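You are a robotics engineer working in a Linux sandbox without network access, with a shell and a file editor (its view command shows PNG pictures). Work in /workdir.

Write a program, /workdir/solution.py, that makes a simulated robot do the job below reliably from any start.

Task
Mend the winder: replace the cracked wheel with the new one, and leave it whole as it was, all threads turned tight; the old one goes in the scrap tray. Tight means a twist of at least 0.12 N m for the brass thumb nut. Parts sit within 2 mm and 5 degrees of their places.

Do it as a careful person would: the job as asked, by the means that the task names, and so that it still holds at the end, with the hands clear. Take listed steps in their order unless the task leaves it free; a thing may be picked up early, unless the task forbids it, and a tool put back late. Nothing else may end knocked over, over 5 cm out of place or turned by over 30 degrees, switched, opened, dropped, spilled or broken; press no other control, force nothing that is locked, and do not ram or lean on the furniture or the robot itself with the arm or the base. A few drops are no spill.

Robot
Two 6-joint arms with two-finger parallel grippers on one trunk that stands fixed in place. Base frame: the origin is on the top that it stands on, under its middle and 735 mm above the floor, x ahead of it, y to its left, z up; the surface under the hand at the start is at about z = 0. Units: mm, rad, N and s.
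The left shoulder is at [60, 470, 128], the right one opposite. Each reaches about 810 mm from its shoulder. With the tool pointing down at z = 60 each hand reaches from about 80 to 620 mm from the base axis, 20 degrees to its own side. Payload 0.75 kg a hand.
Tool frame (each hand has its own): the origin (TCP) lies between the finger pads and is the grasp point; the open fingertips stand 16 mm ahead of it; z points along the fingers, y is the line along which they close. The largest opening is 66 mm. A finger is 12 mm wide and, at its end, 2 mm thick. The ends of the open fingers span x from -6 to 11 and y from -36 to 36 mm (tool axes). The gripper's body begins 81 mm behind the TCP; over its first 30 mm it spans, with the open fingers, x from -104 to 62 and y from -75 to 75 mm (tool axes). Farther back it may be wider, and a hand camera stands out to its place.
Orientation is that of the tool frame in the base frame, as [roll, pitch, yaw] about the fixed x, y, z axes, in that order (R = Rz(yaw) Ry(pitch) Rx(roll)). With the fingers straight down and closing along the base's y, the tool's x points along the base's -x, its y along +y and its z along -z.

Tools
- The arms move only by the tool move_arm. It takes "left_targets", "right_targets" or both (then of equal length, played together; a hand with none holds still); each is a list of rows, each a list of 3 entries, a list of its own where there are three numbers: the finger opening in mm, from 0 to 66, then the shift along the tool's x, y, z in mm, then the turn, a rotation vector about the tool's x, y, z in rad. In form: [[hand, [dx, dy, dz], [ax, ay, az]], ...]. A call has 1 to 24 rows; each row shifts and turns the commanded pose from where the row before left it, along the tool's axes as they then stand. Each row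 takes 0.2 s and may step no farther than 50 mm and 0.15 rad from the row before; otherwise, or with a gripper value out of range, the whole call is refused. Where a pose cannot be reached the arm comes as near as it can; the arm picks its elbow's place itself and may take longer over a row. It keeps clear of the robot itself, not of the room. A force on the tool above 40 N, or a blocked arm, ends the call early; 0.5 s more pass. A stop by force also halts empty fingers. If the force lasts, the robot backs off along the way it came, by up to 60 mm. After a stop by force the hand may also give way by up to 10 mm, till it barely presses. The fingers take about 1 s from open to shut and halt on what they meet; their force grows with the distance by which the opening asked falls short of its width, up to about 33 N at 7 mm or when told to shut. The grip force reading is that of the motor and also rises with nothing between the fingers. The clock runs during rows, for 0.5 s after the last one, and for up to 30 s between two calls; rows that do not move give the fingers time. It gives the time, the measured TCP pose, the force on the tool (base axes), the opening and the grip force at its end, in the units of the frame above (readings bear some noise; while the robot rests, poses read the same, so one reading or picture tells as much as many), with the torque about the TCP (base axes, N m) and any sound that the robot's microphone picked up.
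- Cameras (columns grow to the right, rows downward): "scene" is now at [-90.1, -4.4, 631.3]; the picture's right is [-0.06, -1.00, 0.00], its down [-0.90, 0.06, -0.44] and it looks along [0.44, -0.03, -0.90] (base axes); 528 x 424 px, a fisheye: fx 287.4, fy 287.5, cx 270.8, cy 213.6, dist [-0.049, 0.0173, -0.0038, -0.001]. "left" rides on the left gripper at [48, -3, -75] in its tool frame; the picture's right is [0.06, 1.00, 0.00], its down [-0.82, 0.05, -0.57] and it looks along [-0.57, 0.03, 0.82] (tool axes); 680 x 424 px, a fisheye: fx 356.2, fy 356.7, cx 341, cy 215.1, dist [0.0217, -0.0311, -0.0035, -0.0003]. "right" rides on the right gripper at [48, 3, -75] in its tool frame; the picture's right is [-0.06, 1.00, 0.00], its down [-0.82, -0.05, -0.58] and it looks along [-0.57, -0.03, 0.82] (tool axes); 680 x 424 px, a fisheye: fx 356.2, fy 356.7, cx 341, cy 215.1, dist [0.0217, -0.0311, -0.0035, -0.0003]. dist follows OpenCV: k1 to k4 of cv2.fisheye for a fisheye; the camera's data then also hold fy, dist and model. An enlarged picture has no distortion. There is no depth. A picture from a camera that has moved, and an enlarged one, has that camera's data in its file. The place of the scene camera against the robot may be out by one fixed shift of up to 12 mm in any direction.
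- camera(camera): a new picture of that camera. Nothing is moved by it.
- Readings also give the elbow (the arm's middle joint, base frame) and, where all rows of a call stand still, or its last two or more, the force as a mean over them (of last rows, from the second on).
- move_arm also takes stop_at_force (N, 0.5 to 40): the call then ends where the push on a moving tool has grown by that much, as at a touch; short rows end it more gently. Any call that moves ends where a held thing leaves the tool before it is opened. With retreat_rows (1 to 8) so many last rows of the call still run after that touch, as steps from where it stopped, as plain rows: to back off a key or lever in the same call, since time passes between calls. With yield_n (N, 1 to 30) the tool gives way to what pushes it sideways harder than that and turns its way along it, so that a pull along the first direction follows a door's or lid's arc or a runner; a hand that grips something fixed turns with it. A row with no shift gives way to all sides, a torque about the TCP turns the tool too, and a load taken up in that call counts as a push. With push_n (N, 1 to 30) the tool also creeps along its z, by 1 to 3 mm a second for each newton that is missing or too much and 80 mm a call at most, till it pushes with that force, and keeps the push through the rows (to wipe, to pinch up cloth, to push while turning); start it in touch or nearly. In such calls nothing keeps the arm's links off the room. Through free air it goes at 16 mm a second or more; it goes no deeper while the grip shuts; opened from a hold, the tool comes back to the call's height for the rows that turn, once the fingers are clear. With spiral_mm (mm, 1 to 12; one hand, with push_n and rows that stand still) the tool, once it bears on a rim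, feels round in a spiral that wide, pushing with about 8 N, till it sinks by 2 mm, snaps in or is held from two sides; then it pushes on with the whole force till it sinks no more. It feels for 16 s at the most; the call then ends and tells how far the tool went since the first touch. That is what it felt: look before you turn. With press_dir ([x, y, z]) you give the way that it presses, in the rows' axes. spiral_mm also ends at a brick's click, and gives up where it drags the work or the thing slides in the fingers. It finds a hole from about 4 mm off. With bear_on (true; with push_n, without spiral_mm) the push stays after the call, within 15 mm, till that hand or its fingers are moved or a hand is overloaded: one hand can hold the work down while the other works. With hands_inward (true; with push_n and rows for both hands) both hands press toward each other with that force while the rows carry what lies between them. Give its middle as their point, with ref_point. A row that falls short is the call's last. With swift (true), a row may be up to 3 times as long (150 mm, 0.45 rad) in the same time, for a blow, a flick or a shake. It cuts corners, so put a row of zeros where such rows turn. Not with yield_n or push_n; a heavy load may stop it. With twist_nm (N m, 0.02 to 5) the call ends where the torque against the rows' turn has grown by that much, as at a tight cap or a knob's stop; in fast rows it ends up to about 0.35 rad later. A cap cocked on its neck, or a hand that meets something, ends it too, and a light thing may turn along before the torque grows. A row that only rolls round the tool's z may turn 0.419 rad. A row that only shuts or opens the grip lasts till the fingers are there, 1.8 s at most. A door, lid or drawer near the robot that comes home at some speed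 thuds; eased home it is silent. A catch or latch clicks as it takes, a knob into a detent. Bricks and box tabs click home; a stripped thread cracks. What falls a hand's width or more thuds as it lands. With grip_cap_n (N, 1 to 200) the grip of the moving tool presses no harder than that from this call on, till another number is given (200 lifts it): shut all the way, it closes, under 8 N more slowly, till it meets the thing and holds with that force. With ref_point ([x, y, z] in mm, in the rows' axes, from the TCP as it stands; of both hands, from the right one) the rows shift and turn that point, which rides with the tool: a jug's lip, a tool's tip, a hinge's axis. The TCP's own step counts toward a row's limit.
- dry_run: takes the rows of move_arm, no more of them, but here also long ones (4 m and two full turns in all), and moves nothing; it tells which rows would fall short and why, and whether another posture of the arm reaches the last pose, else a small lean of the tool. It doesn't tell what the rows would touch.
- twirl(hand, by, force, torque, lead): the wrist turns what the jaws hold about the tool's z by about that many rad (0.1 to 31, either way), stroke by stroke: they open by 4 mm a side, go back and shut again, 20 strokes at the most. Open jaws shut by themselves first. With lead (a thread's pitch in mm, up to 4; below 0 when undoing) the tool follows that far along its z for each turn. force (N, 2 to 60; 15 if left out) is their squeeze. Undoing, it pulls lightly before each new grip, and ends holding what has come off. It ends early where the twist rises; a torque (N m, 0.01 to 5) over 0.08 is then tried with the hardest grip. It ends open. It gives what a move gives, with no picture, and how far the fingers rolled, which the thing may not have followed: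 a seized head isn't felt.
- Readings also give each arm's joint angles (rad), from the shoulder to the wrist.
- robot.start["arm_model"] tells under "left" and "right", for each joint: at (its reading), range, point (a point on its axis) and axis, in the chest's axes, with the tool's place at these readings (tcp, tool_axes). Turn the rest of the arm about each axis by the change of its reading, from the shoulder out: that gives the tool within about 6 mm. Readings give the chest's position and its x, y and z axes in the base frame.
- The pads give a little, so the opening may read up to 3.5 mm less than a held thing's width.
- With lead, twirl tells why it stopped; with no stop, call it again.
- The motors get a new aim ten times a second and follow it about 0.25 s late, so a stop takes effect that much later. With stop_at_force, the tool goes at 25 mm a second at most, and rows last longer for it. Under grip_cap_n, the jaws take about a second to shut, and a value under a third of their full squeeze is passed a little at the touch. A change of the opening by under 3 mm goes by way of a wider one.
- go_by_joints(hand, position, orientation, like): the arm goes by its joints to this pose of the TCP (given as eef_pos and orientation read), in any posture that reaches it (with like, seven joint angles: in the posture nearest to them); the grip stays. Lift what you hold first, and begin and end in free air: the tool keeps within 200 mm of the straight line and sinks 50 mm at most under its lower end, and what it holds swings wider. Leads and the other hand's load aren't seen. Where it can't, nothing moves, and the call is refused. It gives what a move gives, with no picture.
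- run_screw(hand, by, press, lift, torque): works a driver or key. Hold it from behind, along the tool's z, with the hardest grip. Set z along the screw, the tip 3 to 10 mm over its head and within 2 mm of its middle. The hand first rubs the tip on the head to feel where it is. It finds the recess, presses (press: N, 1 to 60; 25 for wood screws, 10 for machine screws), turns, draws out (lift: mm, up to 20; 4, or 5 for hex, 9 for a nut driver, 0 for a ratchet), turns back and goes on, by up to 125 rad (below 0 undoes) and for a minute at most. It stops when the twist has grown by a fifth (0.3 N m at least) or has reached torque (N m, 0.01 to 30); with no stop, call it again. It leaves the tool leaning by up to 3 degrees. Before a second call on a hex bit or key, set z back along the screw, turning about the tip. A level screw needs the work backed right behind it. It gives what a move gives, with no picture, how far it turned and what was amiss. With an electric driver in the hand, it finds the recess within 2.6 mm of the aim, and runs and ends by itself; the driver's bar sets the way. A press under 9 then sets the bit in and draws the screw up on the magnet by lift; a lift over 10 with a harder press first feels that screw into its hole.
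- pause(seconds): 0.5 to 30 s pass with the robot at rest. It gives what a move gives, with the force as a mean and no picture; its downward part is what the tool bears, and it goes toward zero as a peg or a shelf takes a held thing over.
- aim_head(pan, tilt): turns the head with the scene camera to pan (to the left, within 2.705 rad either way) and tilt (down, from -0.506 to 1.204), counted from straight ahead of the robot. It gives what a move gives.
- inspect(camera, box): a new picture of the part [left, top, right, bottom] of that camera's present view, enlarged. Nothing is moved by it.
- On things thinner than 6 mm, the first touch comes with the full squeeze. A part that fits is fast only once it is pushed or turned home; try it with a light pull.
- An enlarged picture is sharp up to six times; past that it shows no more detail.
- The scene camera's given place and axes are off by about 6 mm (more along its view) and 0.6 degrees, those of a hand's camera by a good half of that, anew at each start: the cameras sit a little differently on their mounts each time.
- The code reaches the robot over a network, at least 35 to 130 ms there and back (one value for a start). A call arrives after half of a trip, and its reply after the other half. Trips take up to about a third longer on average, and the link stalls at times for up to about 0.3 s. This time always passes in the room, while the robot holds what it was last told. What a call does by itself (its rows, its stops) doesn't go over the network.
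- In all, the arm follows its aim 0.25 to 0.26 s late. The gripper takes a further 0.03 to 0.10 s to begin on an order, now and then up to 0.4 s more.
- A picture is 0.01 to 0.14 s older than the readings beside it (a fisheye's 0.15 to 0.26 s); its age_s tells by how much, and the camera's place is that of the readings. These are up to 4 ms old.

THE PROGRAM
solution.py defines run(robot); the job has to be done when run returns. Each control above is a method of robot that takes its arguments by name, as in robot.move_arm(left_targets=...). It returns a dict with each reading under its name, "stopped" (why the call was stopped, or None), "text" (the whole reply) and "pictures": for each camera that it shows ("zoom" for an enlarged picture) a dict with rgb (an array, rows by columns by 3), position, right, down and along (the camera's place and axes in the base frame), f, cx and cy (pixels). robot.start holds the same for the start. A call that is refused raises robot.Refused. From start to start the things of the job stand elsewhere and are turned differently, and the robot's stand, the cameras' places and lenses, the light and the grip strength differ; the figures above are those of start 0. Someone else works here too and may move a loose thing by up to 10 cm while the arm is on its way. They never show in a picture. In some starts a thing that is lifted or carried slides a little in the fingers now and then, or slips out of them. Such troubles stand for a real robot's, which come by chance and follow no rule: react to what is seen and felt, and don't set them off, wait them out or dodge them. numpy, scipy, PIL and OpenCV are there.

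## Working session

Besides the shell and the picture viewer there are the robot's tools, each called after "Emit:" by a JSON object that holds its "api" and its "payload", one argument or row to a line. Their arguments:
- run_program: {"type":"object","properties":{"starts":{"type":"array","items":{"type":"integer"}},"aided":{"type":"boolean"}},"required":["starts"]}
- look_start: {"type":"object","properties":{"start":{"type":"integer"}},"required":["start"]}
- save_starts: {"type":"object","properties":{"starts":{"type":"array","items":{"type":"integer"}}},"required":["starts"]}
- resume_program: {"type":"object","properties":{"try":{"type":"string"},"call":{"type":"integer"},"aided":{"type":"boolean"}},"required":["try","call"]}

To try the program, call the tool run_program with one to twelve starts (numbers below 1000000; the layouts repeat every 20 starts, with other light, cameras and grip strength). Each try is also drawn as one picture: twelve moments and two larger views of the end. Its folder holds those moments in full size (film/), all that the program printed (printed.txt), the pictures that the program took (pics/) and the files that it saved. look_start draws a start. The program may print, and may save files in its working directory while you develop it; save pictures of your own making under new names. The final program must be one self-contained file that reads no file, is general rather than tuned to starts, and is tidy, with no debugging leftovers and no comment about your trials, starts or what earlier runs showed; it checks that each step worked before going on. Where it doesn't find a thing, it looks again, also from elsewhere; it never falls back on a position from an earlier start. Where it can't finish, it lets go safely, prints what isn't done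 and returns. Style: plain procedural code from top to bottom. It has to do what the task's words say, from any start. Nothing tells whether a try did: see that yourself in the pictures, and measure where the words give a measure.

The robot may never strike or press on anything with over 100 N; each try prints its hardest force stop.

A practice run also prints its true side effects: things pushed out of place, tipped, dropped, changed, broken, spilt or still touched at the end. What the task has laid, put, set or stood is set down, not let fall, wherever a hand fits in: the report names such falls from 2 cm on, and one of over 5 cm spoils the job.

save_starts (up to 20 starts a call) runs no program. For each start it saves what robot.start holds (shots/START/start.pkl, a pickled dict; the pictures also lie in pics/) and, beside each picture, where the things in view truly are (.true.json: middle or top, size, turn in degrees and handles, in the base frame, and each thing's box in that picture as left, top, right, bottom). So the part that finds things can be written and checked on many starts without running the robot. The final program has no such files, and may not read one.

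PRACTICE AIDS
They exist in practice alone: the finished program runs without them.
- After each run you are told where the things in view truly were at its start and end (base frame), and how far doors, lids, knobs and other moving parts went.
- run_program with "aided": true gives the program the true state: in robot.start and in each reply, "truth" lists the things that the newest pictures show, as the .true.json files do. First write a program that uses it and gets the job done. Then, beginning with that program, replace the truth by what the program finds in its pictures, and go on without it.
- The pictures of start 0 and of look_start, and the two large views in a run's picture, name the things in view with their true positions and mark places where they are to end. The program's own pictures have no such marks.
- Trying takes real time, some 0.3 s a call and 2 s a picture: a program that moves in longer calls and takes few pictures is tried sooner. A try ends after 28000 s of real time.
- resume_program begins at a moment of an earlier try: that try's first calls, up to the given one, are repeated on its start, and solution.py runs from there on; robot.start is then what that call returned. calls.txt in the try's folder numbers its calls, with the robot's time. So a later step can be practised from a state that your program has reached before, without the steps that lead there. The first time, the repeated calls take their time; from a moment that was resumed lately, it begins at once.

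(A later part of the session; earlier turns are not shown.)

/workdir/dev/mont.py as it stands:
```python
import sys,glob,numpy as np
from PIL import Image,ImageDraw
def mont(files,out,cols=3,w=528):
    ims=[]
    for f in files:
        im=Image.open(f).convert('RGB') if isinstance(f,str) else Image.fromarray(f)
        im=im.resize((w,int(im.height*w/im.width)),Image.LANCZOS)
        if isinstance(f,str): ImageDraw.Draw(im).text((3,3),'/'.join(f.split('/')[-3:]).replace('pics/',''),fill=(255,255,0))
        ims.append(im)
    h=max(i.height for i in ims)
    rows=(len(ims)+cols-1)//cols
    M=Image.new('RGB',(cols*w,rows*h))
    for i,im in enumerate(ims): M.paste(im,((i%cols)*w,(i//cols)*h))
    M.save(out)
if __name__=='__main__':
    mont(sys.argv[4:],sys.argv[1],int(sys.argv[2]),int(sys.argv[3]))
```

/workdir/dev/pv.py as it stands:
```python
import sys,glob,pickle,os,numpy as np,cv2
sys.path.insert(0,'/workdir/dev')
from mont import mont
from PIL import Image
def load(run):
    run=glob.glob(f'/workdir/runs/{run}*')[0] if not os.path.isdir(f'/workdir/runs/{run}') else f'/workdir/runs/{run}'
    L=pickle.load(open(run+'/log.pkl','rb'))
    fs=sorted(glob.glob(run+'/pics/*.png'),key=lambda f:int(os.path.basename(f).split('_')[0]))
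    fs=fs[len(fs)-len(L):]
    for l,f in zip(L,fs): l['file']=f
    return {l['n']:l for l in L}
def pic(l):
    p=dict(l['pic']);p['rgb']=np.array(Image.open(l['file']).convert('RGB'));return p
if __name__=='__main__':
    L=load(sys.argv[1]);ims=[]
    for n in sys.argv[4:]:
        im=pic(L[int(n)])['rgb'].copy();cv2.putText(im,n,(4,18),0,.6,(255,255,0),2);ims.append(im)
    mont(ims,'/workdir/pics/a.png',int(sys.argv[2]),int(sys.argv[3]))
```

```bash
cd /workdir && sed -n 1,420p src/d_job.py
```

```text
# ---------------------------------------------------------------- looking

def park(arm):
    """Bring the empty hand up and to its own side, out of the scene camera's way, with the upper arm upright."""
    point = np.array([360.0, 290.0 * arm["sign"], 220.0])
    tool = tool_pose(arm)
    if norm(tool[:3, 3] - point) > 40:
        if tool[2, 3] < CLEAR_HEIGHT:
            move_to(arm, raised(tool, 25), 8.0)
            move_to(arm, raised(tool, CLEAR_HEIGHT + 25 - tool[2, 3]), 25.0)
        arm["grip"] = 66.0
        move_to(arm, frame(point, pointing_down(easy_yaw(arm, point))))
        send(arm, [arm["aim"]])


def travel(arm, goal, height=CLEAR_HEIGHT, stride=30.0):
    """Go up to this height, across and down to the goal; a hand that leans far is righted for the way."""
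    tool = tool_pose(arm)
    up, over = (raised(pose, max(height - pose[2, 3], 0)) for pose in (tool, goal))
    if tool[2, 3] < height - 3:
        move_to(arm, up, stride / 2)
    for pose in (up, over):
        if pose[2, 2] > -0.87 and norm(difference(goal, tool)[3:]) > 1:
            move_to(arm, frame(pose[:3, 3], pointing_down(yaw_of(pose))), stride)
    move_to(arm, over, stride)
    if goal[2, 3] < height - 3:
        move_to(arm, goal, stride / 2)


def calibrate_mounts(job):
    """Measure each hand camera's place, against another background if need be."""
    for arm in job["arms"]:
        best = 0.4
        for swing in (0.0, 0.8, -1.6):
            roll(arm, swing)
            mount, quality = fit_mount(take_picture(job["robot"], arm["side"]), arm["mount"], arm["width"])
            log('mount', quality, mount[:3, 3])
            if quality > best:
                arm["mount"], best = mount, quality
            if best > 0.7:
                break


def view_bench(job, pan):
    """An enlarged picture of the bench by the scene camera, with the hands out of the way."""
    for arm in job["arms"]:
        park(arm)
    job["robot"].aim_head(pan=pan, tilt=1.1)
    picture = take_picture(job["robot"], "scene")
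    return enlarged(picture, apply(inv(picture["camera"]), BENCH), 150)[0]


def survey(job):
    """Find the winder, the tray and the mat."""
    for pan in PANS:
        picture = view_bench(job, pan)
        camera = picture["camera"]
        winder, score = match(picture, camera, winder_pattern, 125, BENCH, 220, 3.0, np.arange(0, 2 * np.pi, 0.06))
        tray, tray_score = match(picture, camera, tray_pattern, 85, BENCH + UP * TRAY_FLOOR, 360, 3.0,
                                 np.arange(0, np.pi, 0.07))
        log('survey', score, tray_score, winder[:2, 3], np.degrees(yaw_of(winder)), tray[:2, 3])
        if score > 0.03:
            view = fit_outlines(picture, inv(camera) @ winder, winder_outlines(apply(inv(winder), camera[:3, 3])),
                                [5, 5, 0.01, 1e-4, 1e-4, 0.1], np.zeros(3), (8, 4))[0]
            job["winder"] = camera @ view
        if tray_score > 0.3:
            job["tray"] = tray
        if score > 0.03 and tray_score > 0.3:
            break
    # Once seen, they keep their places while a fallen part hides their marks; the hand cameras check them.
    require("winder" in job and "tray" in job, "the winder and the scrap tray were not both found")
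    job["bench"] = picture
    map_mat(job, picture)
    spare, score = search_picture(job, NEW_WHEEL, picture, camera)
    job["spare"] = spare if score > NEW_WHEEL["match"] else None


def map_mat(job, picture):
    """Note the mat's far end and the spots on it that are clear."""
    bare = cv2.distanceTransform(np.uint8(cv2.medianBlur(picture["blue"], 5) > 0.5), cv2.DIST_L2, 5)
    rows, columns = np.nonzero(bare > 4)
    mat = on_level(picture, picture["camera"], np.c_[columns, rows], MAT_TOP)
    room = bare[rows, columns] * apply(inv(picture["camera"]), mat)[:, 2] / picture["f"]
    near = norm(mat - job["winder"][:3, 3], axis=1) < 300
    require(near.any(), "the mat was not found")
    clear = np.round(mat[near & (room >= min(40, room[near].max())), :2] / 20) * 20
    job["mat_end"] = np.percentile(mat[near, 0], 99) + 10
    job["clearing"] = [frame([*spot, MAT_TOP]) for spot in np.unique(clear, axis=0)]


def from_winder(job, points):
    """How far the points lie outside the winder's footprint."""
    x, y, _ = np.moveaxis(apply(inv(job["winder"]), points), -1, 0)
    return outside_box(x, y, BODY_X, BODY_Y)


def place_on_winder(job, point):
    return frame(apply(job["winder"], point))


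def on_spindle(job, place):
    return norm(place[:2, 3] - job["winder"][:2, 3]) < 9 and place[2, 3] < SPINDLE_TIP - 1


def hide_capstan(job, picture, camera):
    """Take the capstan's brass out of the picture, so that it isn't mistaken for the nut's."""
    capstan = apply(inv(camera) @ job["winder"], [(*CAPSTAN[:2], z) for z in np.arange(50, CAPSTAN[3], 4)])
    for point, pixel in zip(capstan, to_pixels(picture, capstan)):
        for colour, value in (("brass", 0), ("gold", 0.35)):
            cv2.circle(picture[colour], pixel.astype(int).tolist(), int(9 * picture["f"] / norm(point)), value, -1)


def search_picture(job, part, picture, camera, pattern=part_pattern, yaws=(0.0,)):
    """The place on the spindle, on the winder or round it that looks most like the part, and its score."""
    hide_capstan(job, picture, camera)

    def at_spindle(spots):
        return 1.0 * (norm(spots[..., :2] - job["winder"][:2, 3], axis=-1) < 7)

    def on_plate(spots):
        return 0.85 * (from_winder(job, spots) < 0)

    def on_bench(spots):
        sight = spots + (camera[:3, 3] - spots) * (PLATE_TOP - MAT_TOP - PART_HEIGHT) / camera[2, 3]
        unhidden = np.minimum(from_winder(job, spots), from_winder(job, sight)) > 0
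        return 0.7 * unhidden * (spots[..., 0] < job["mat_end"] + 60)

    regions = ((part["seat"] + 3, at_spindle), (PLATE_TOP + 3, on_plate), (MAT_TOP, on_bench))
    place, score = max((match(picture, camera, pattern(part), 44, BENCH + UP * level, 380, 2.0, yaws, weight)
                        for level, weight in regions), key=lambda found: found[1])
    log('search', part["name"], len(yaws), score, place[:3, 3])
    return levelled(place), score


def views_of_bench(job):
    """Pictures with their cameras: that of the last survey, then with the head turned, then by the hands."""
    for pan in PANS:
        picture = view_bench(job, pan) if pan else job["bench"]
        yield picture, picture["camera"]
    for arm in job["arms"]:
        take_bearings(job, arm)
        x, y = job["winder"][:2, 3] * [1, arm["sign"]]
        for ahead, aside in ((x, y + 50), (job["mat_end"] - 20, 90), (320, 230), (170, 120)):
            point = np.array([ahead, aside * arm["sign"], 210])
            travel(arm, frame(point, pointing_down(easy_yaw(arm, point))))
            send(arm, [arm["aim"]])
            yield take_picture(job["robot"], arm["side"]), tool_pose(arm) @ arm["mount"]
        park(arm)


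def look_for(job, part):
    """Roughly where the part is: in the first view that shows it lying, or else where most views show it standing."""
    sightings = []
    for picture, camera in views_of_bench(job):
        place, score = search_picture(job, part, picture, camera)
        if score > part["match"]:
            break
        sightings.append(search_picture(job, part, picture, camera, standing_pattern, np.arange(0, np.pi, 0.32)))
    else:
        votes = [sum(score * ramp(norm(other - place), 80, 0) for other, score in sightings) for place, _ in sightings]
        require(max(votes) > 0.6, "the %s was not found" % part["name"])
        place = sightings[np.argmax(votes)][0]
    for arm in job["arms"]:
        park(arm)
    return place


def locate_hand(job, arm, picture, doubt):
    """Correct the hand's pose by the winder in its picture; False if that isn't seen well enough."""
    view = fit_winder(picture, inv(tool_pose(arm) @ arm["mount"]) @ job["winder"], doubt, job["mounted"])
    if view is not None:
        note_tool_pose(arm, job["winder"] @ inv(view) @ inv(arm["mount"]))
    return view is not None


def take_bearings(job, arm):
    """Unless it is known, look down on the winder to learn how far the arm's readings are off."""
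    point = apply(job["winder"], UP * 170)
    for swing in (0.0, 0.7, -0.7):
        if not arm["located"]:
            arm.update(shift=np.zeros(3), offsets=np.zeros(6))
            travel(arm, frame(point, pointing_down(easy_yaw(arm, point) + swing)) @ frame([20, 0, 0]))
            send(arm, [arm["aim"]])
            arm["located"] = locate_hand(job, arm, take_picture(job["robot"], arm["side"]), 40.0)
    require(arm["located"], "the %s hand's camera does not show the winder" % arm["side"])


def glance(job, arm):
    """A picture by the hand camera; over the winder it also corrects the hand's pose."""
    picture = take_picture(job["robot"], arm["side"])
    tool = inv(job["winder"]) @ tool_pose(arm)
    if norm(tool[:2, 3]) < 25 and on_spindle(job, arm["place"]):
        found = any(locate_hand(job, arm, picture, doubt) for doubt in (6.0, 20.0, 1.5))
        require(found, "the winder is not where it was")
    elif outside_box(*tool[:2, 3], BODY_X, BODY_Y) < 0 and tool[2, 3] > 105 and tool[2, 2] < -0.85:
        locate_hand(job, arm, picture, 6.0)
    return picture


def see_part(job, arm, reach=10):
    """Measure the place of the part that the open hand is at."""
    for _ in range(2):
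        picture = glance(job, arm)
        place, arm["upturned"] = fit_part(picture, tool_pose(arm) @ arm["mount"], arm["part"], arm["place"], reach,
                                          [reach / 2] * 3 + [0.15, 0.15, 1e-3])
        log('see', arm["part"]["name"][:3] + '!' * int(arm["upturned"]), np.array(picture["part fit"]), *(() if place is None else (apply(inv(job["winder"]), place[:3, 3]), np.degrees(place[:2, 2]))))
        if place is not None:
            arm["place"] = levelled(place)
            return
    require(False, "the %s is not where it was expected" % arm["part"]["name"])


def see_fallen(job, arm):
    """Measure the place of the part ahead of the open hand, however it lies."""
    picture, part = glance(job, arm), arm["part"]
    camera, spot = tool_pose(arm) @ arm["mount"], apply(arm["place"], UP * PART_HEIGHT / 2)
    spot[2] = PLATE_TOP if spot[2] > PLATE_TOP else MAT_TOP
    fingers = [apply(inv(arm["mount"]), finger_points(arm["width"], side, 55)) for side in (1, -1)]
    hide_capstan(job, picture, camera)
    place = fit_fallen(picture, camera, part, spot, fingers)
    centre = apply(arm["place"] if place is None else place, UP * PART_HEIGHT / 2)
    level = PLATE_TOP if from_winder(job, centre) < 4 else MAT_TOP
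    if level != spot[2]:  # at the winder's edge, a far view can mistake the one level for the other
        spot = on_level(picture, camera, to_pixels(picture, apply(inv(camera), centre)), level)
        place = fit_fallen(picture, camera, part, spot, fingers)
    require(place is not None, "the %s is not where it was expected" % part["name"])
    centre = apply(place, UP * PART_HEIGHT / 2)
    sight = (centre - camera[:3, 3]) / norm(centre - camera[:3, 3])
    lookalikes = (place[:3, :3], turn(sight * np.pi) @ place[:3, :3], np.eye(3)) if tilt_of(place) < STEEP else ()
    if tilt_of(arm["place"]) >= STEEP and abs(arm["place"][:2, 2] @ sight[:2]) > 0.38:
        # Seen aslant, a standing part looks round whichever way it faces, so the view before has the say.
        place = backed(frame(centre, arm["place"][:3, :3]), PART_HEIGHT / 2)
    arm["place"] = place
    for axes in lookalikes:
        guess = backed(frame(centre, axes), PART_HEIGHT / 2)
        fine, _ = fit_part(picture, camera, part, guess, 10, [8, 8, 8, 0.15, 0.15, 1e-3])
        log('  guess', np.degrees(tilt_of(guess)), np.array(picture["part fit"]))
        if fine is not None:
            arm["place"] = levelled(fine)
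            break
    log('see fallen', arm["place"] is not place, apply(inv(job["winder"]) @ arm["place"], UP * 7), np.degrees(tilt_of(place)), np.degrees(tilt_of(arm["place"])))


def see_held(job, arm):
    """Measure how the part sits in the fingers."""
    for _ in range(2):
        require(holds(arm), "the %s has left the fingers" % arm["part"]["name"])
        picture = glance(job, arm)
        held, _ = fit_part(picture, arm["mount"], arm["part"], arm["held"], 10, [4, 1, 4, 0.02, 0.15, 1e-3])
        log('held', np.array(picture["part fit"]), *(() if held is None else (held[:3, 3], np.degrees(held[:2, 2]), 'at', apply(inv(job["winder"]), (tool_pose(arm) @ held)[:3, 3]))))
        if held is not None:
            arm["held"] = held
            return
    require(False, "the %s is not seen in the fingers" % arm["part"]["name"])


def tray_has_moved(job, arm):
    """Whether the hand camera shows the tray elsewhere than it was; its new place is noted."""
    tray, score = match(glance(job, arm), tool_pose(arm) @ arm["mount"], tray_pattern, 85, job["tray"][:3, 3], 120, 2.0,
                        np.arange(0, np.pi, 0.1))
    log('tray', score, tray[:3, 3] - job["tray"][:3, 3])
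    moved = score > 0.12 and norm(tray[:3, 3] - job["tray"][:3, 3]) > 32
    if moved:
        job["tray"] = tray
    return moved


# ---------------------------------------------------------------- planning grasps

def grasp_pose(part, place, yaw, lean):
    return place @ frame(UP * PART_HEIGHT / 2, pointing_down(yaw, lean)) @ frame([-part["pad"], 0, -11 - 3 * abs(lean)])


def opening_for(part):
    return 2 * part["radius"] + 14


def finger_points(opening, side, length):
    """Points on so much of one finger, in the tool's frame."""
    return [(x, side * (opening / 2 + y), FINGER_REACH - h) for h in np.arange(0, length, 8)
            for x in (-1.3 - 0.168 * h, 4, 9.6 + 0.237 * h) for y in (0, 2 + 0.309 * h)]


@cache
def hand_points(opening):
    """Points on the fingers, and a little outside the gripper's body, its camera and the wrist."""
    body = np.mgrid[-110:68:9j, -80:80:8j, -111:-75:2j].reshape(3, -1).T
    wrist = np.mgrid[-40:40:2j, -40:40:2j, -240:-160:3j].reshape(3, -1).T
    return np.vstack([finger_points(opening, 1, 81), finger_points(opening, -1, 81), body, wrist,
                      [(70, y, -58) for y in (-25, 0, 25)]])


def awkwardness(job, arm, part, tool, opening=None):
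    """How badly the open hand, at this pose, is hemmed in by the things round the part, or is out of reach."""
    points = apply(tool, hand_points(opening or opening_for(part)))
    x, y, z = apply(inv(job["winder"]), points).T
    others = [] if part is NUT else [(*NUT_REST[:2], NUT["radius"], PLATE_TOP + PART_HEIGHT)]
    if norm(tool[:2, 3] - job["winder"][:2, 3]) > 15:
        others += [(0, 0, 4, SPINDLE_TIP)] + [(0, 0, NEW_WHEEL["radius"], NUT["seat"] + 3)] * (part is NUT)
    if part is not NEW_WHEEL and job["spare"] is not None:
        others.append((*apply(inv(job["winder"]), job["spare"][:3, 3])[:2], 26, MAT_TOP + PART_HEIGHT))
    gaps = [(np.hypot(x - px, y - py) - radius)[z < top + 1] for px, py, radius, top in (*POSTS, *others)]
    gaps.append(outside_box(x, y, BODY_X, BODY_Y)[z < BODY_TOP - BODY_ROUNDING])
    gaps.append(abs(outside_box(*apply(inv(job["tray"]), points).T[:2], TRAY_X, TRAY_Y) + 2)[z < TRAY_RIM + 3] - 2)
    forearm = np.linspace(apply(tool, -UP * (WRIST_LENGTH + APPROACH)), shoulder(arm), 30)
    for spots, radius in ((points, 35), (points - APPROACH * tool[:3, 2], 30), (forearm, 55)):
        gaps.append(norm(spots[:, :2], axis=1) - radius)  # the trunk
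    gaps.append((job["mat_end"] + 25 + 0.7 * z - points[:, 0])[z > 50])  # the leaflet that leans behind the mat
    gaps.append(z[z < 0])
    crowding = sum((1 - gap.min(initial=14) / 14) ** 2 - gap.min(initial=0) / 3 for gap in gaps)
    strain = max(overreach(arm, raised(tool, 35)), 0) / 4 + 10 * max(abs(wrist_bend(arm, tool) - 1.25) - 0.9, 0)
    failures = sum(norm(tool[:3, :3] - pose[:3, :3]) < 0.7 and norm(tool - pose) < 150 for pose in job["failures"])
    return crowding + strain + abs(tool[2, 1]) + 0.5 * failures


def best_yaw(job, arm, part, place, lean):
    """The cost of the best yaw for the hand round the part at this place, and that yaw."""
    easy, now = easy_yaw(arm, place[:3, 3]), wrist_turn(arm)
    return min((awkwardness(job, arm, part, grasp_pose(part, place, easy + swing, lean)) + 0.05 * abs(swing - now),
                easy + swing) for swing in np.linspace(-2.2, 2.2, 45))


def tipped(part, site, yaw, angle):
    """The part's pose when it rests on its rim at this site, tipped by this angle toward yaw."""
    height = part["radius"] * np.sin(angle) + PART_HEIGHT / 2 * abs(np.cos(angle))
    return backed(frame(site[:3, 3] + UP * height, turn(turn(UP * yaw)[:, 1] * angle)), PART_HEIGHT / 2)


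def plan_standing(job, arm, part):
    """The cost of the best way for this hand to stand the part on its rim on the mat, the part's pose and the yaw."""
    angle = 1.4 if part is NUT else np.pi / 2  # the nut stands so low that the hand's camera would meet the mat
    options = []
    for site, swing in product(job["clearing"], np.linspace(-2.1, 2.1, 15)):
        yaw = easy_yaw(arm, site[:3, 3]) + swing
        stand = tipped(part, site, yaw, angle)
        tool = grasp_pose(part, stand, yaw, TURNING_LEAN)
        options.append((sum(awkwardness(job, arm, part, backed(tool, distance)) for distance in (0, 30)), stand, yaw))
    return min(options, key=lambda option: option[0])


def effort(job, arm, tool, width):
    """What it costs to hold the part, by this width, with the hand at this pose."""
    swing = wrapped(yaw_of(tool) - easy_yaw(arm, tool[:3, 3]))
    return awkwardness(job, arm, arm["part"], tool, width + 14) + tool[2, 2] + 0.1 * swing ** 4


def plan_top_grasp(job, arm):
    """The best grasp from above of a standing part, across its rim or, if upright, its faces: tool pose and width."""
    place, radius, options = arm["place"], arm["part"]["radius"], []
    facing = np.arctan2(place[1, 2], place[0, 2])
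    for quarter, *leans in product(range(4) if tilt_of(place) > 1.3 else (0, 2), (0, 0.2, -0.2), (0, 0.3, -0.3)):
        rise, width = (radius - 10, PART_HEIGHT - 1) if quarter % 2 else (0, 2 * radius)
        spot = apply(place, UP * PART_HEIGHT / 2 - rise * turn(UP * facing)[:, 0])
        axes = pointing_down(facing + quarter * np.pi / 2) @ turn([*leans, 0])
        options.append((frame(spot, axes) @ frame([-4, 0, 8 - FINGER_REACH]), width))
    return min(options, key=lambda option: effort(job, arm, *option))


def plan_laying(job, arm, width, top):
    """The best tool pose at which the part, held standing, leans far over on the mat, its face toward top up."""
    held, options = arm["held"], []
    axis = held[:3, 2] * ([0, 1, 0] if width < PART_HEIGHT else [1, 0, 1])
    hinge = np.sign(np.cross(UP, axis))
    for site, swing, lean in product(job["clearing"], np.linspace(-1.5, 1.5, 7), (0.72, -0.72)):
        if lean * (arm["place"][:3, 2] @ top) >= 0:
            centre = apply(tipped(arm["part"], site, 0, np.pi / 2 - lean), UP * PART_HEIGHT / 2)
            axes = pointing_down(easy_yaw(arm, centre) + swing) @ turn(hinge * (lean + np.arcsin(axis[2])))
            options.append(frame(centre, axes) @ frame(apply(held, UP * PART_HEIGHT / 2) * [-1, 0, -1]))
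    return min(options, key=lambda tool: effort(job, arm, tool, width))


def clear_site(job, arm, lean):
    """A clear spot of the mat that suits the hand at this lean."""
    return min(job["clearing"], key=lambda site: best_yaw(job, arm, arm["part"], site, lean)[0]
               + norm(site - tool_pose(arm)) / 500)


def plan_transfer(job, part, source, target):
    """The arm that best takes the part from the source to the target, with its grasp noted in it."""
    options = []
    for arm in job["arms"]:
        for lean in (0.0,) if part is NUT and on_spindle(job, source) else LEANS:
            (cost, yaw), (end_cost, _) = (best_yaw(job, arm, part, place, lean) for place in (source, target))
            distance = norm(shoulder(arm) - job["winder"][:3, 3])
            options.append((cost + end_cost + abs(lean) + distance / 1000, arm, lean, yaw))
    cost, arm, lean, yaw = min(options, key=lambda option: option[0])
    log('plan', cost, arm['side'], lean, np.degrees(yaw))
    require(cost < 8, "no hand can get at the %s" % part["name"])
    arm.update(part=part, place=source, lean=lean, yaw=yaw)
    return arm


# ---------------------------------------------------------------- handling

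def planned_grasp(arm):
    return grasp_pose(arm["part"], arm["place"], arm["yaw"], arm["lean"])


def holds(arm):
    return arm["grip"] < 2 * arm["part"]["radius"] and -5.5 < arm["width"] - arm["grip"] - SQUEEZE < 2.5


def held_place(arm):
    return tool_pose(arm) @ arm["held"]


def hover(job, arm):
    """Bring the open hand to some way behind its grasp, and find the part from there."""
    take_bearings(job, arm)
    arm["grip"] = opening_for(arm["part"])
    travel(arm, backed(planned_grasp(arm), max(70, APPROACH - arm["place"][2, 3])))
    picture = glance(job, arm)
    place, _ = fit_part(picture, tool_pose(arm) @ arm["mount"], arm["part"], arm["place"], 30,
                        [15, 15, 15, 0.15, 0.15, 1e-3])
    log('hover', np.array(picture["part fit"]), *(() if place is None else (apply(inv(job["winder"]), place[:3, 3]), np.degrees(place[:2, 2]))))
    if place is not None and tilt_of(inv(arm["place"]) @ place) < 0.17:
        arm["place"] = levelled(place)
    else:
        see_fallen(job, arm)
```

```bash
cd /workdir && sed -n 420,800p src/d_job.py
```

```text
def come_near(job, arm):
    """Bring the open hand down till its fingertips are just over the part."""
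    cost, arm["yaw"] = best_yaw(job, arm, arm["part"], arm["place"], arm["lean"])
    require(cost < 6, "the fingers have no room round the %s" % arm["part"]["name"])
    move_to(arm, backed(planned_grasp(arm), 45), 16.0)
    see_part(job, arm, 12)
    move_to(arm, backed(planned_grasp(arm), 18), 9.0)


def reach_for(job, part, place, target):
    """Bring an open hand that can take the part to the target to it, and down unless it stands; returns its arm."""
    arm = plan_transfer(job, part, place, target)
    hover(job, arm)
    if tilt_of(arm["place"]) < STEEP and tilt_of(inv(place) @ arm["place"]) > 0.17:
        park(arm)
        arm = plan_transfer(job, part, arm["place"], target)
        hover(job, arm)
    if tilt_of(arm["place"]) < STEEP:
        come_near(job, arm)
    return arm


def close_in(job, arm):
    """Centre the open fingers on the part and shut them."""
    part = arm["part"]
    for across in (1.0, 0.7):
        see_part(job, arm)
        goal = raised(planned_grasp(arm), max(MAT_TOP - 1 - arm["place"][2, 3], 0))
        if on_spindle(job, arm["place"]):  # the fingertips keep off the wheel under the nut, and reach below a wheel
            goal = raised(goal, max(NUT["seat"] + 3.5 - arm["place"][2, 3], 0) if part is NUT else -2)
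        settle(arm, goal, across, 1.8)
    require(norm(difference(goal, tool_pose(arm))[:3]) < 6, "the fingers did not get round the %s" % part["name"])
    set_grip(arm, 2 * part["radius"] - SQUEEZE)
    arm["held"] = inv(tool_pose(arm)) @ arm["place"] @ frame(np.zeros(3), turn(UP * arm["yaw"]))
    arm["held"][1, 3] = 0
    require(holds(arm), "the fingers missed the %s" % part["name"])


def lift_out(job, arm):
    """Raise the held part slowly, so that it comes straight off the spindle or out from between other things."""
    start, level = tool_pose(arm), held_place(arm)[2, 3]
    for _ in range(2):
        move_to(arm, raised(start, 10), 4.0)
        see_held(job, arm)
        if held_place(arm)[2, 3] > level + 4:
            return move_to(arm, raised(start, 20 if level < THREAD_START else 12), 5.0)
    move_to(arm, raised(tool_pose(arm), -10), 4.0)
    set_grip(arm, opening_for(arm["part"]))
    require(False, "the %s does not come up" % arm["part"]["name"])


def carrying_pose(arm, place):
    return place @ frame(np.zeros(3), turn(UP * arm["yaw"])) @ inv(arm["held"])


def carry_over(job, arm, place):
    """Carry the held part, no higher than the things on the way require, till it is over the place."""
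    arm["yaw"] = best_yaw(job, arm, arm["part"], place, arm["lean"])[1]
    way, berth = np.linspace(held_place(arm)[:3, 3], place[:3, 3], 40), arm["part"]["radius"] + 25
    x, y, _ = apply(inv(job["winder"]), way).T
    tops = [top for px, py, radius, top in POSTS if np.hypot(x - px, y - py).min() < radius + berth]
    tops.append(SPINDLE_TIP if from_winder(job, way).min() < berth else TRAY_RIM)
    goal = carrying_pose(arm, raised(place, max(tops) + HEADROOM - place[2, 3]))
    travel(arm, goal, goal[2, 3], 18.0)


def touch_down(arm, goal):
    """Lower the hand in small steps to about the goal, till what is below bears its part."""
    idle = push_on(arm)
    for height in np.arange(4, -12, -3):
        move_to(arm, raised(goal, height), 3.0)
        if push_on(arm) > idle + 4 or tool_pose(arm)[2, 3] > goal[2, 3] + height + 4:
            return


def set_down(job, arm, place):
    """Lower the held part till the place below it bears it, and let go."""
    for height in (25, 10):
        see_held(job, arm)
        move_to(arm, raised(carrying_pose(arm, place), height), 3 + height / 3)
    touch_down(arm, carrying_pose(arm, place))
    set_grip(arm, opening_for(arm["part"]) - 4)
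    arm["place"] = place
    move_to(arm, backed(tool_pose(arm), 30), 7.0)


def lay_flat(job, arm, top=np.zeros(3)):
    """Take the standing part under the hand and lean it over onto the mat, with the face that looks toward top up."""
    part = arm["part"]
    move_to(arm, backed(plan_top_grasp(job, arm)[0], 55), 12.0)
    see_fallen(job, arm)
    require(tilt_of(arm["place"]) > STEEP - 0.2, "the %s does not stand after all" % part["name"])
    grasp, width = plan_top_grasp(job, arm)
    require(effort(job, arm, grasp, width) < 6, "the fingers have no room round the %s" % part["name"])
    arm["held"] = inv(grasp) @ arm["place"]
    goal = plan_laying(job, arm, width, top)
    log('lay', width, effort(job, arm, grasp, width), effort(job, arm, goal, width), goal[:3, 3])
    arm.update(grip=width + 14, place=frame(grasp[:3, 3]))
    move_to(arm, backed(grasp, 15 + width / 2), 12.0)
    settle(arm, grasp, 2.0, 2.5)
    set_grip(arm, width - SQUEEZE)
    require(holds(arm), "the fingers missed the %s" % part["name"])
    move_to(arm, raised(grasp, 15), 5.0)
    travel(arm, raised(goal, 22), CLEAR_HEIGHT + part["radius"], 18.0)
    move_to(arm, raised(goal, 10), 4.0)
    touch_down(arm, goal)
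    set_grip(arm, width + 9)
    move_to(arm, backed(tool_pose(arm), 35), 5.0)


def turn_over(job, arm):
    """Right the upturned part that the hand is at: stand it on its rim, then lay it down on its other face."""
    part = arm["part"]
    if best_yaw(job, arm, part, arm["place"], TURNING_LEAN)[0] > 0.8 or tilt_of(arm["place"]) > 0.1:
        site = clear_site(job, arm, TURNING_LEAN)
        close_in(job, arm)
        lift_out(job, arm)
        carry_over(job, arm, site)
        set_down(job, arm, site)
    place = arm["place"]
    park(arm)
    arm = min(job["arms"], key=lambda arm: best_yaw(job, arm, part, place, TURNING_LEAN)[0]
              + plan_standing(job, arm, part)[0])
    arm.update(part=part, place=place, lean=TURNING_LEAN, yaw=best_yaw(job, arm, part, place, TURNING_LEAN)[1])
    cost, stand, yaw = plan_standing(job, arm, part)
    log('turning', best_yaw(job, arm, part, place, TURNING_LEAN)[0], cost, arm['side'], stand[:3, 3], np.degrees(yaw), len(job["clearing"]))
    require(cost < 6, "there is no room to turn the %s over" % part["name"])
    hover(job, arm)
    come_near(job, arm)
    close_in(job, arm)
    lift_out(job, arm)
    arm["yaw"] = yaw
    travel(arm, raised(carrying_pose(arm, stand), 40), stride=18.0)
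    set_down(job, arm, stand)
    travel(arm, frame(stand[:3, 3] + UP * 85, pointing_down(easy_yaw(arm, stand[:3, 3]))))
    see_fallen(job, arm)
    if tilt_of(arm["place"]) >= STEEP:
        lay_flat(job, arm, -stand[:3, 2])


def fetch(job, part, target):
    """Find the part, see that it lies right side up, and bring a hand down to it; returns its arm."""
    for _ in range(4):
        arm = reach_for(job, part, look_for(job, part), target)
        if tilt_of(arm["place"]) >= STEEP:
            lay_flat(job, arm)
        elif arm["upturned"]:
            turn_over(job, arm)
        else:
            return arm
        survey(job)
    require(False, "the %s does not come to lie right side up" % part["name"])


def put_on_spindle(job, arm, level):
    """Guide the held part down the spindle to this height; where it catches, slide it to the middle."""
    arm["place"] = place_on_winder(job, UP * level)
    carry_over(job, arm, arm["place"])
    for height, across in ((SPINDLE_TIP + 8, 1.0), (SPINDLE_TIP + 5, 0.5)):
        see_held(job, arm)
        if held_place(arm)[2, 3] < height - 5:
            move_to(arm, raised(tool_pose(arm), height - held_place(arm)[2, 3]), 4.0)
        settle(arm, carrying_pose(arm, raised(arm["place"], height - level)), across, 3.0)
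    for _ in range(30):
        miss = difference(arm["place"], held_place(arm))
        if miss[2] > -1.5:
            return set_grip(arm, opening_for(arm["part"]) - 2)
        if push_on(arm) < (14 if norm(miss[:2]) < 0.4 else 5):
            move_to(arm, raised(tool_pose(arm), max(miss[2] - 1.5, -4.5)), 2.5)
        miss = difference(arm["place"], held_place(arm))
        if norm(miss[:2]) > 0.2:
            nudge(arm, miss[:3] / max(1, norm(miss[:2]) / 2), np.eye(3))
        see_held(job, arm)
    require(False, "the %s does not go down the spindle" % arm["part"]["name"])


def let_go(job, arm):
    """After a setback, put down what the hand still holds, unless the spindle bears it, and open the fingers."""
    part = arm["part"]
    if part and arm["grip"] < 2 * part["radius"]:
        try:
            if holds(arm) and not on_spindle(job, held_place(arm)):
                rest = tipped(part, clear_site(job, arm, 0.0), 0, tilt_of(held_place(arm)))
                goal = frame(apply(rest - held_place(arm), UP * PART_HEIGHT / 2)) @ tool_pose(arm)
                travel(arm, raised(goal, 10), CLEAR_HEIGHT + part["radius"], 18.0)
                touch_down(arm, goal)
        finally:
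            set_grip(arm, opening_for(part) - 4)


# ---------------------------------------------------------------- the nut's thread

def grip_for_stroke(job, arm, swing):
    """Turn the open hand back to this swing of the wrist and grip the nut anew."""
    require(arm["lean"] == 0, "the hand is not upright over the nut")
    set_grip(arm, opening_for(NUT))
    roll(arm, swing - wrist_turn(arm))
    arm["yaw"] = easy_yaw(arm, arm["place"][:3, 3]) + swing
    close_in(job, arm)


def unscrew(job, arm):
    """Undo the nut stroke by stroke till a small lift shows that it is free."""
    for count in range(1, 14):
        grip_for_stroke(job, arm, -SWING)
        if count == 1:
            roll(arm, 0.5, 0.1)
        roll(arm, SWING - wrist_turn(arm))
        if count * 2 * SWING > (THREAD_START - NUT["seat"]) * 2 * np.pi or arm["place"][2, 3] > THREAD_START:
            move_to(arm, raised(tool_pose(arm), 5), 3.0)
            see_held(job, arm)
            if held_place(arm)[2, 3] > THREAD_START + 2:
                return
    require(False, "the nut does not come off")


def lean_on_nut(job, arm):
    """Turn on in small steps; returns the greatest twist that the nut bears while it is well in the fingers."""
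    twist = 0.0
    for _ in range(7):
        roll(arm, -0.05)
        send(arm, [arm["aim"]] * 4)
        if arm["width"] < 2 * NUT["radius"] - 3:
            break
        twist = max(twist, twist_on(arm) - np.median(job["idle twists"] or 0.1))
        log('twist', twist)
        if twist > TWIST_WANTED:
            break
    return twist


def screw_home(job, arm):
    """Turn the nut down stroke by stroke till it is seated and tight; returns the twist."""
    for _ in range(14):
        grip_for_stroke(job, arm, SWING)
        low = arm["place"][2, 3] < NUT["seat"] + 2.2
        twist = 0.0
        if roll(arm, -SWING - wrist_turn(arm), 0.1 if low else 0.4, twist_nm=TWIST_LEAST):
            if not low:
                job["idle twists"].append(twist_on(arm))
        elif low:
            twist = lean_on_nut(job, arm)
        if twist > TWIST_LEAST:
            set_grip(arm, opening_for(NUT))
            see_part(job, arm)
            if arm["place"][2, 3] < NUT["seat"] + 1.2:
                return twist
    require(False, "the nut does not come tight on its seat")


# ---------------------------------------------------------------- the job

def put_nut_aside(job):
    rest = place_on_winder(job, NUT_REST)
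    arm = fetch(job, NUT, rest)
    if on_spindle(job, arm["place"]):
        unscrew(job, arm)
    else:
        close_in(job, arm)
    lift_out(job, arm)
    carry_over(job, arm, rest)
    set_down(job, arm, rest)
    see_part(job, arm)


def in_tray(job, place):
    x, y, _ = apply(inv(job["tray"]), place[:3, 3])
    return outside_box(x, y, TRAY_X, TRAY_Y) < 2 - OLD_WHEEL["radius"]


def scrap_old_wheel(job):
    if job["setbacks"] > 3 and in_tray(job, look_for(job, OLD_WHEEL)):
        return print("The cracked wheel has slipped into the tray and could not be laid straight.")
    arm = fetch(job, OLD_WHEEL, job["tray"])
    close_in(job, arm)
    job["mounted"] = None
    lift_out(job, arm)
    for _ in range(3):
        carry_over(job, arm, job["tray"])
        if not tray_has_moved(job, arm):
            break
    set_down(job, arm, job["tray"])
    see_part(job, arm)
    require(tilt_of(arm["place"]) < 0.2, "the cracked wheel leans on the tray's rim")
    survey(job)
    require(in_tray(job, look_for(job, OLD_WHEEL)), "the cracked wheel is not in the tray")


def fit_new_wheel(job):
    arm = fetch(job, NEW_WHEEL, place_on_winder(job, UP * NEW_WHEEL["seat"]))
    if not seated(job, arm):
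        close_in(job, arm)
        lift_out(job, arm)
        put_on_spindle(job, arm, NEW_WHEEL["seat"])
        see_part(job, arm)
        require(seated(job, arm), "the new wheel is not on its seat")
    job["mounted"] = NEW_WHEEL


def seated(job, arm):
    place = arm["place"]
    return on_spindle(job, place) and place[2, 3] < arm["part"]["seat"] + 2 and tilt_of(place) < 0.08


def put_nut_on(job):
    start = place_on_winder(job, UP * THREAD_START)
    arm = fetch(job, NUT, start)
    if not on_spindle(job, arm["place"]):
        close_in(job, arm)
        lift_out(job, arm)
        put_on_spindle(job, arm, THREAD_START)
        if arm["lean"]:
            survey(job)
            arm = fetch(job, NUT, start)
    checkpoint(job, 'nut on ' + arm["side"])
    job["twist"] = screw_home(job, arm)
    undo_test(job, arm)


def check_tray(job):
    if not in_tray(job, look_for(job, OLD_WHEEL)):
        scrap_old_wheel(job)


def attempt(job, step):
    """Try the step, and after a setback let go, look anew and try again; True once it has worked."""
    job["failures"] = []
    for setbacks in range(ATTEMPTS):
        job["setbacks"] = setbacks
        try:
            for arm in job["arms"]:
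                let_go(job, arm)
                if setbacks % 3 == 2:
                    arm["located"] = False
            checkpoint(job, 'STEP ' + step.__name__)
            survey(job)
            step(job)
            return True
        except (RuntimeError, ValueError, job["robot"].Refused) as trouble:
            print("Setback:", trouble)
            log('SETBACK', trouble)
            job["failures"] += [tool_pose(arm) for arm in job["arms"]]
    return False


def run(robot):
    job = {"robot": robot, "arms": [make_arm(robot, side) for side in ("left", "right")], "mounted": OLD_WHEEL,
           "idle twists": []}
    steps = [(calibrate_mounts, "find the winder and the scrap tray"),
             (put_nut_aside, "take the thumb nut off"),
             (scrap_old_wheel, "lay the cracked wheel in the scrap tray"),
             (fit_new_wheel, "seat the new wheel"),
             (put_nut_on, "put the thumb nut back and turn it tight"),
             (check_tray, "check the scrap tray")]
    while steps and attempt(job, steps[0][0]):
        steps.pop(0)
    for _, words in steps:
        print("Not done:", words)
    for arm in job["arms"]:
        for _ in range(2):
            try:
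                let_go(job, arm)
                park(arm)
            except (RuntimeError, ValueError, robot.Refused) as trouble:
                print("The %s hand is not clear yet: %s" % (arm["side"], trouble))
    if not steps:
        print("The winder is mended, its nut tight with about %.2f N m." % job["twist"])
```

```bash
cd /workdir && ls -d */ && ls dev && ls tries 2>/dev/null | tail -30; cat dev/off.py; cat dev/y2.py; cat dev/mk.sh
```

```text
dev/
old/
pics/
runs/
shots/
src/
start0/
arrive.py
ba.py
before.sh
bf.py
dbg.py
drops.py
e1.py
e2.py
e3.py
e4.py
ed.py
ev.sh
final.sh
fo.py
lg.sh
lib0.py
mk.sh
mont.py
off.py
plot.py
pm.py
pv.py
rs.py
standset.py
standtest.py
standtest2.py
v0.py
v1.py
x1.py
x2.py
x3.py
xl.py
y1.py
y2.py
import sys,json,pickle,time,os,glob
os.system('cat /workdir/src/[a-d]_*.py > /tmp/core.py')
sys.path[:0]=['/tmp','/workdir/dev']
import core
from core import *
core.log=lambda *a:None
from pv import load,pic
from mont import mont
np.set_printoptions(precision=2,suppress=True,linewidth=200)
def overlay(p,view,outlines,reach=None,box=None,k=2):
    im=cv2.resize(p['rgb'],None,fx=k,fy=k,interpolation=cv2.INTER_CUBIC)
    f=lambda u:tuple(int(round(v)) for v in (u+.5)*k-.5)
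    U=[]
    for o in outlines:
        for u in to_pixels(p,apply(view,o[0])): cv2.circle(im,f(u),1,(0,255,0),-1);U.append(u)
        if reach:
            e,n,ok=find_edges(p,view,o,reach)
            for u in e[ok]: cv2.circle(im,f(u),1,(255,0,255),-1)
    if box:
        c=(np.mean(U,0)*k).astype(int);im=cv2.getRectSubPix(im,(2*box*k,2*box*k),tuple(map(float,c)))
    return im
def readpose(l):
    r=l['read'];s=l['cam']
    return frame(r[s+'_eef_pos'],Rotation.from_euler('xyz',r[s+'_orientation']).as_matrix())
def truthW(l,L):
    T={}
    for k in L:
        if k<=l['n']: T.update({t['name']:t for t in L[k]['truth'] or []})
    w=T['bench winder'];R=turn(UP*np.radians(w['yaw']))
    return frame(np.array([*w['centre'][:2],0])-R@[5,8,0],R),T
def camW(l,L):
    """prepared picture and camera pose in the winder's frame"""
    p=prepared(pic(l));W,T=truthW(l,L)
    v=fit_winder(p,inv(p['camera'])@W,20)
    if v is not None: v=fit_winder(p,v,6)
    return p,(None if v is None else inv(v)),W,T
class Replay:
    def __init__(s,l): s.l=l
    def inspect(s,**k): return {'pictures':{'zoom':pic(s.l)}}
def state(r,n):
    k=lambda x:int(x.split('state')[-1][:-4])
    return pickle.load(open(max((x for x in glob.glob(f'/workdir/runs/{r}/state*.pkl') if k(x)<=n),key=k),'rb'))

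_send=send;_DROPS={};_RNG=np.random.default_rng();_STEP=[None];_ARMED=[True]
def send(arm,aims,**o):
    if _ARMED[0] and arm["part"] and holds(arm) and norm((aims[-1]-arm["aim"])[:2,3])>35 and _DROPS.get(_STEP[0],0)<2:
        _DROPS[_STEP[0]]=_DROPS.get(_STEP[0],0)+1
        k=_RNG.integers(len(aims)//4+1,max(len(aims)-2,len(aims)//4+2));_send(arm,aims[:k]);arm["grip"]=opening_for(arm["part"])-8;_send(arm,aims[k:k+3]);_send(arm,[arm["aim"]]*4)
        arm["robot"].camera(camera="scene")
        log('DROPPED',arm["part"]["name"]);require(False,"test drop")
    return _send(arm,aims,**o)
_attempt=attempt
def attempt(job,step):
    _STEP[0]=step;return _attempt(job,step)
_lf=lay_flat
def lay_flat(*a):
    k=_ARMED[0];_ARMED[0]=False
    try: _lf(*a)
    finally: _ARMED[0]=k
_turn_over=turn_over
def turn_over(*a):
    _ARMED[0]=False
    try: _turn_over(*a)
    finally: _ARMED[0]=True
def screw_home(job,arm): return 0
def undo_test(job,arm): pass
_print=print
def print(*a):
    if a[0]!='Setback:': _print(*a)
#!/bin/bash
cd /workdir; cat src/[a-d]_*.py "$@" dev/dbg.py > solution.py; python -m py_compile solution.py && rm -rf __pycache__; date
```

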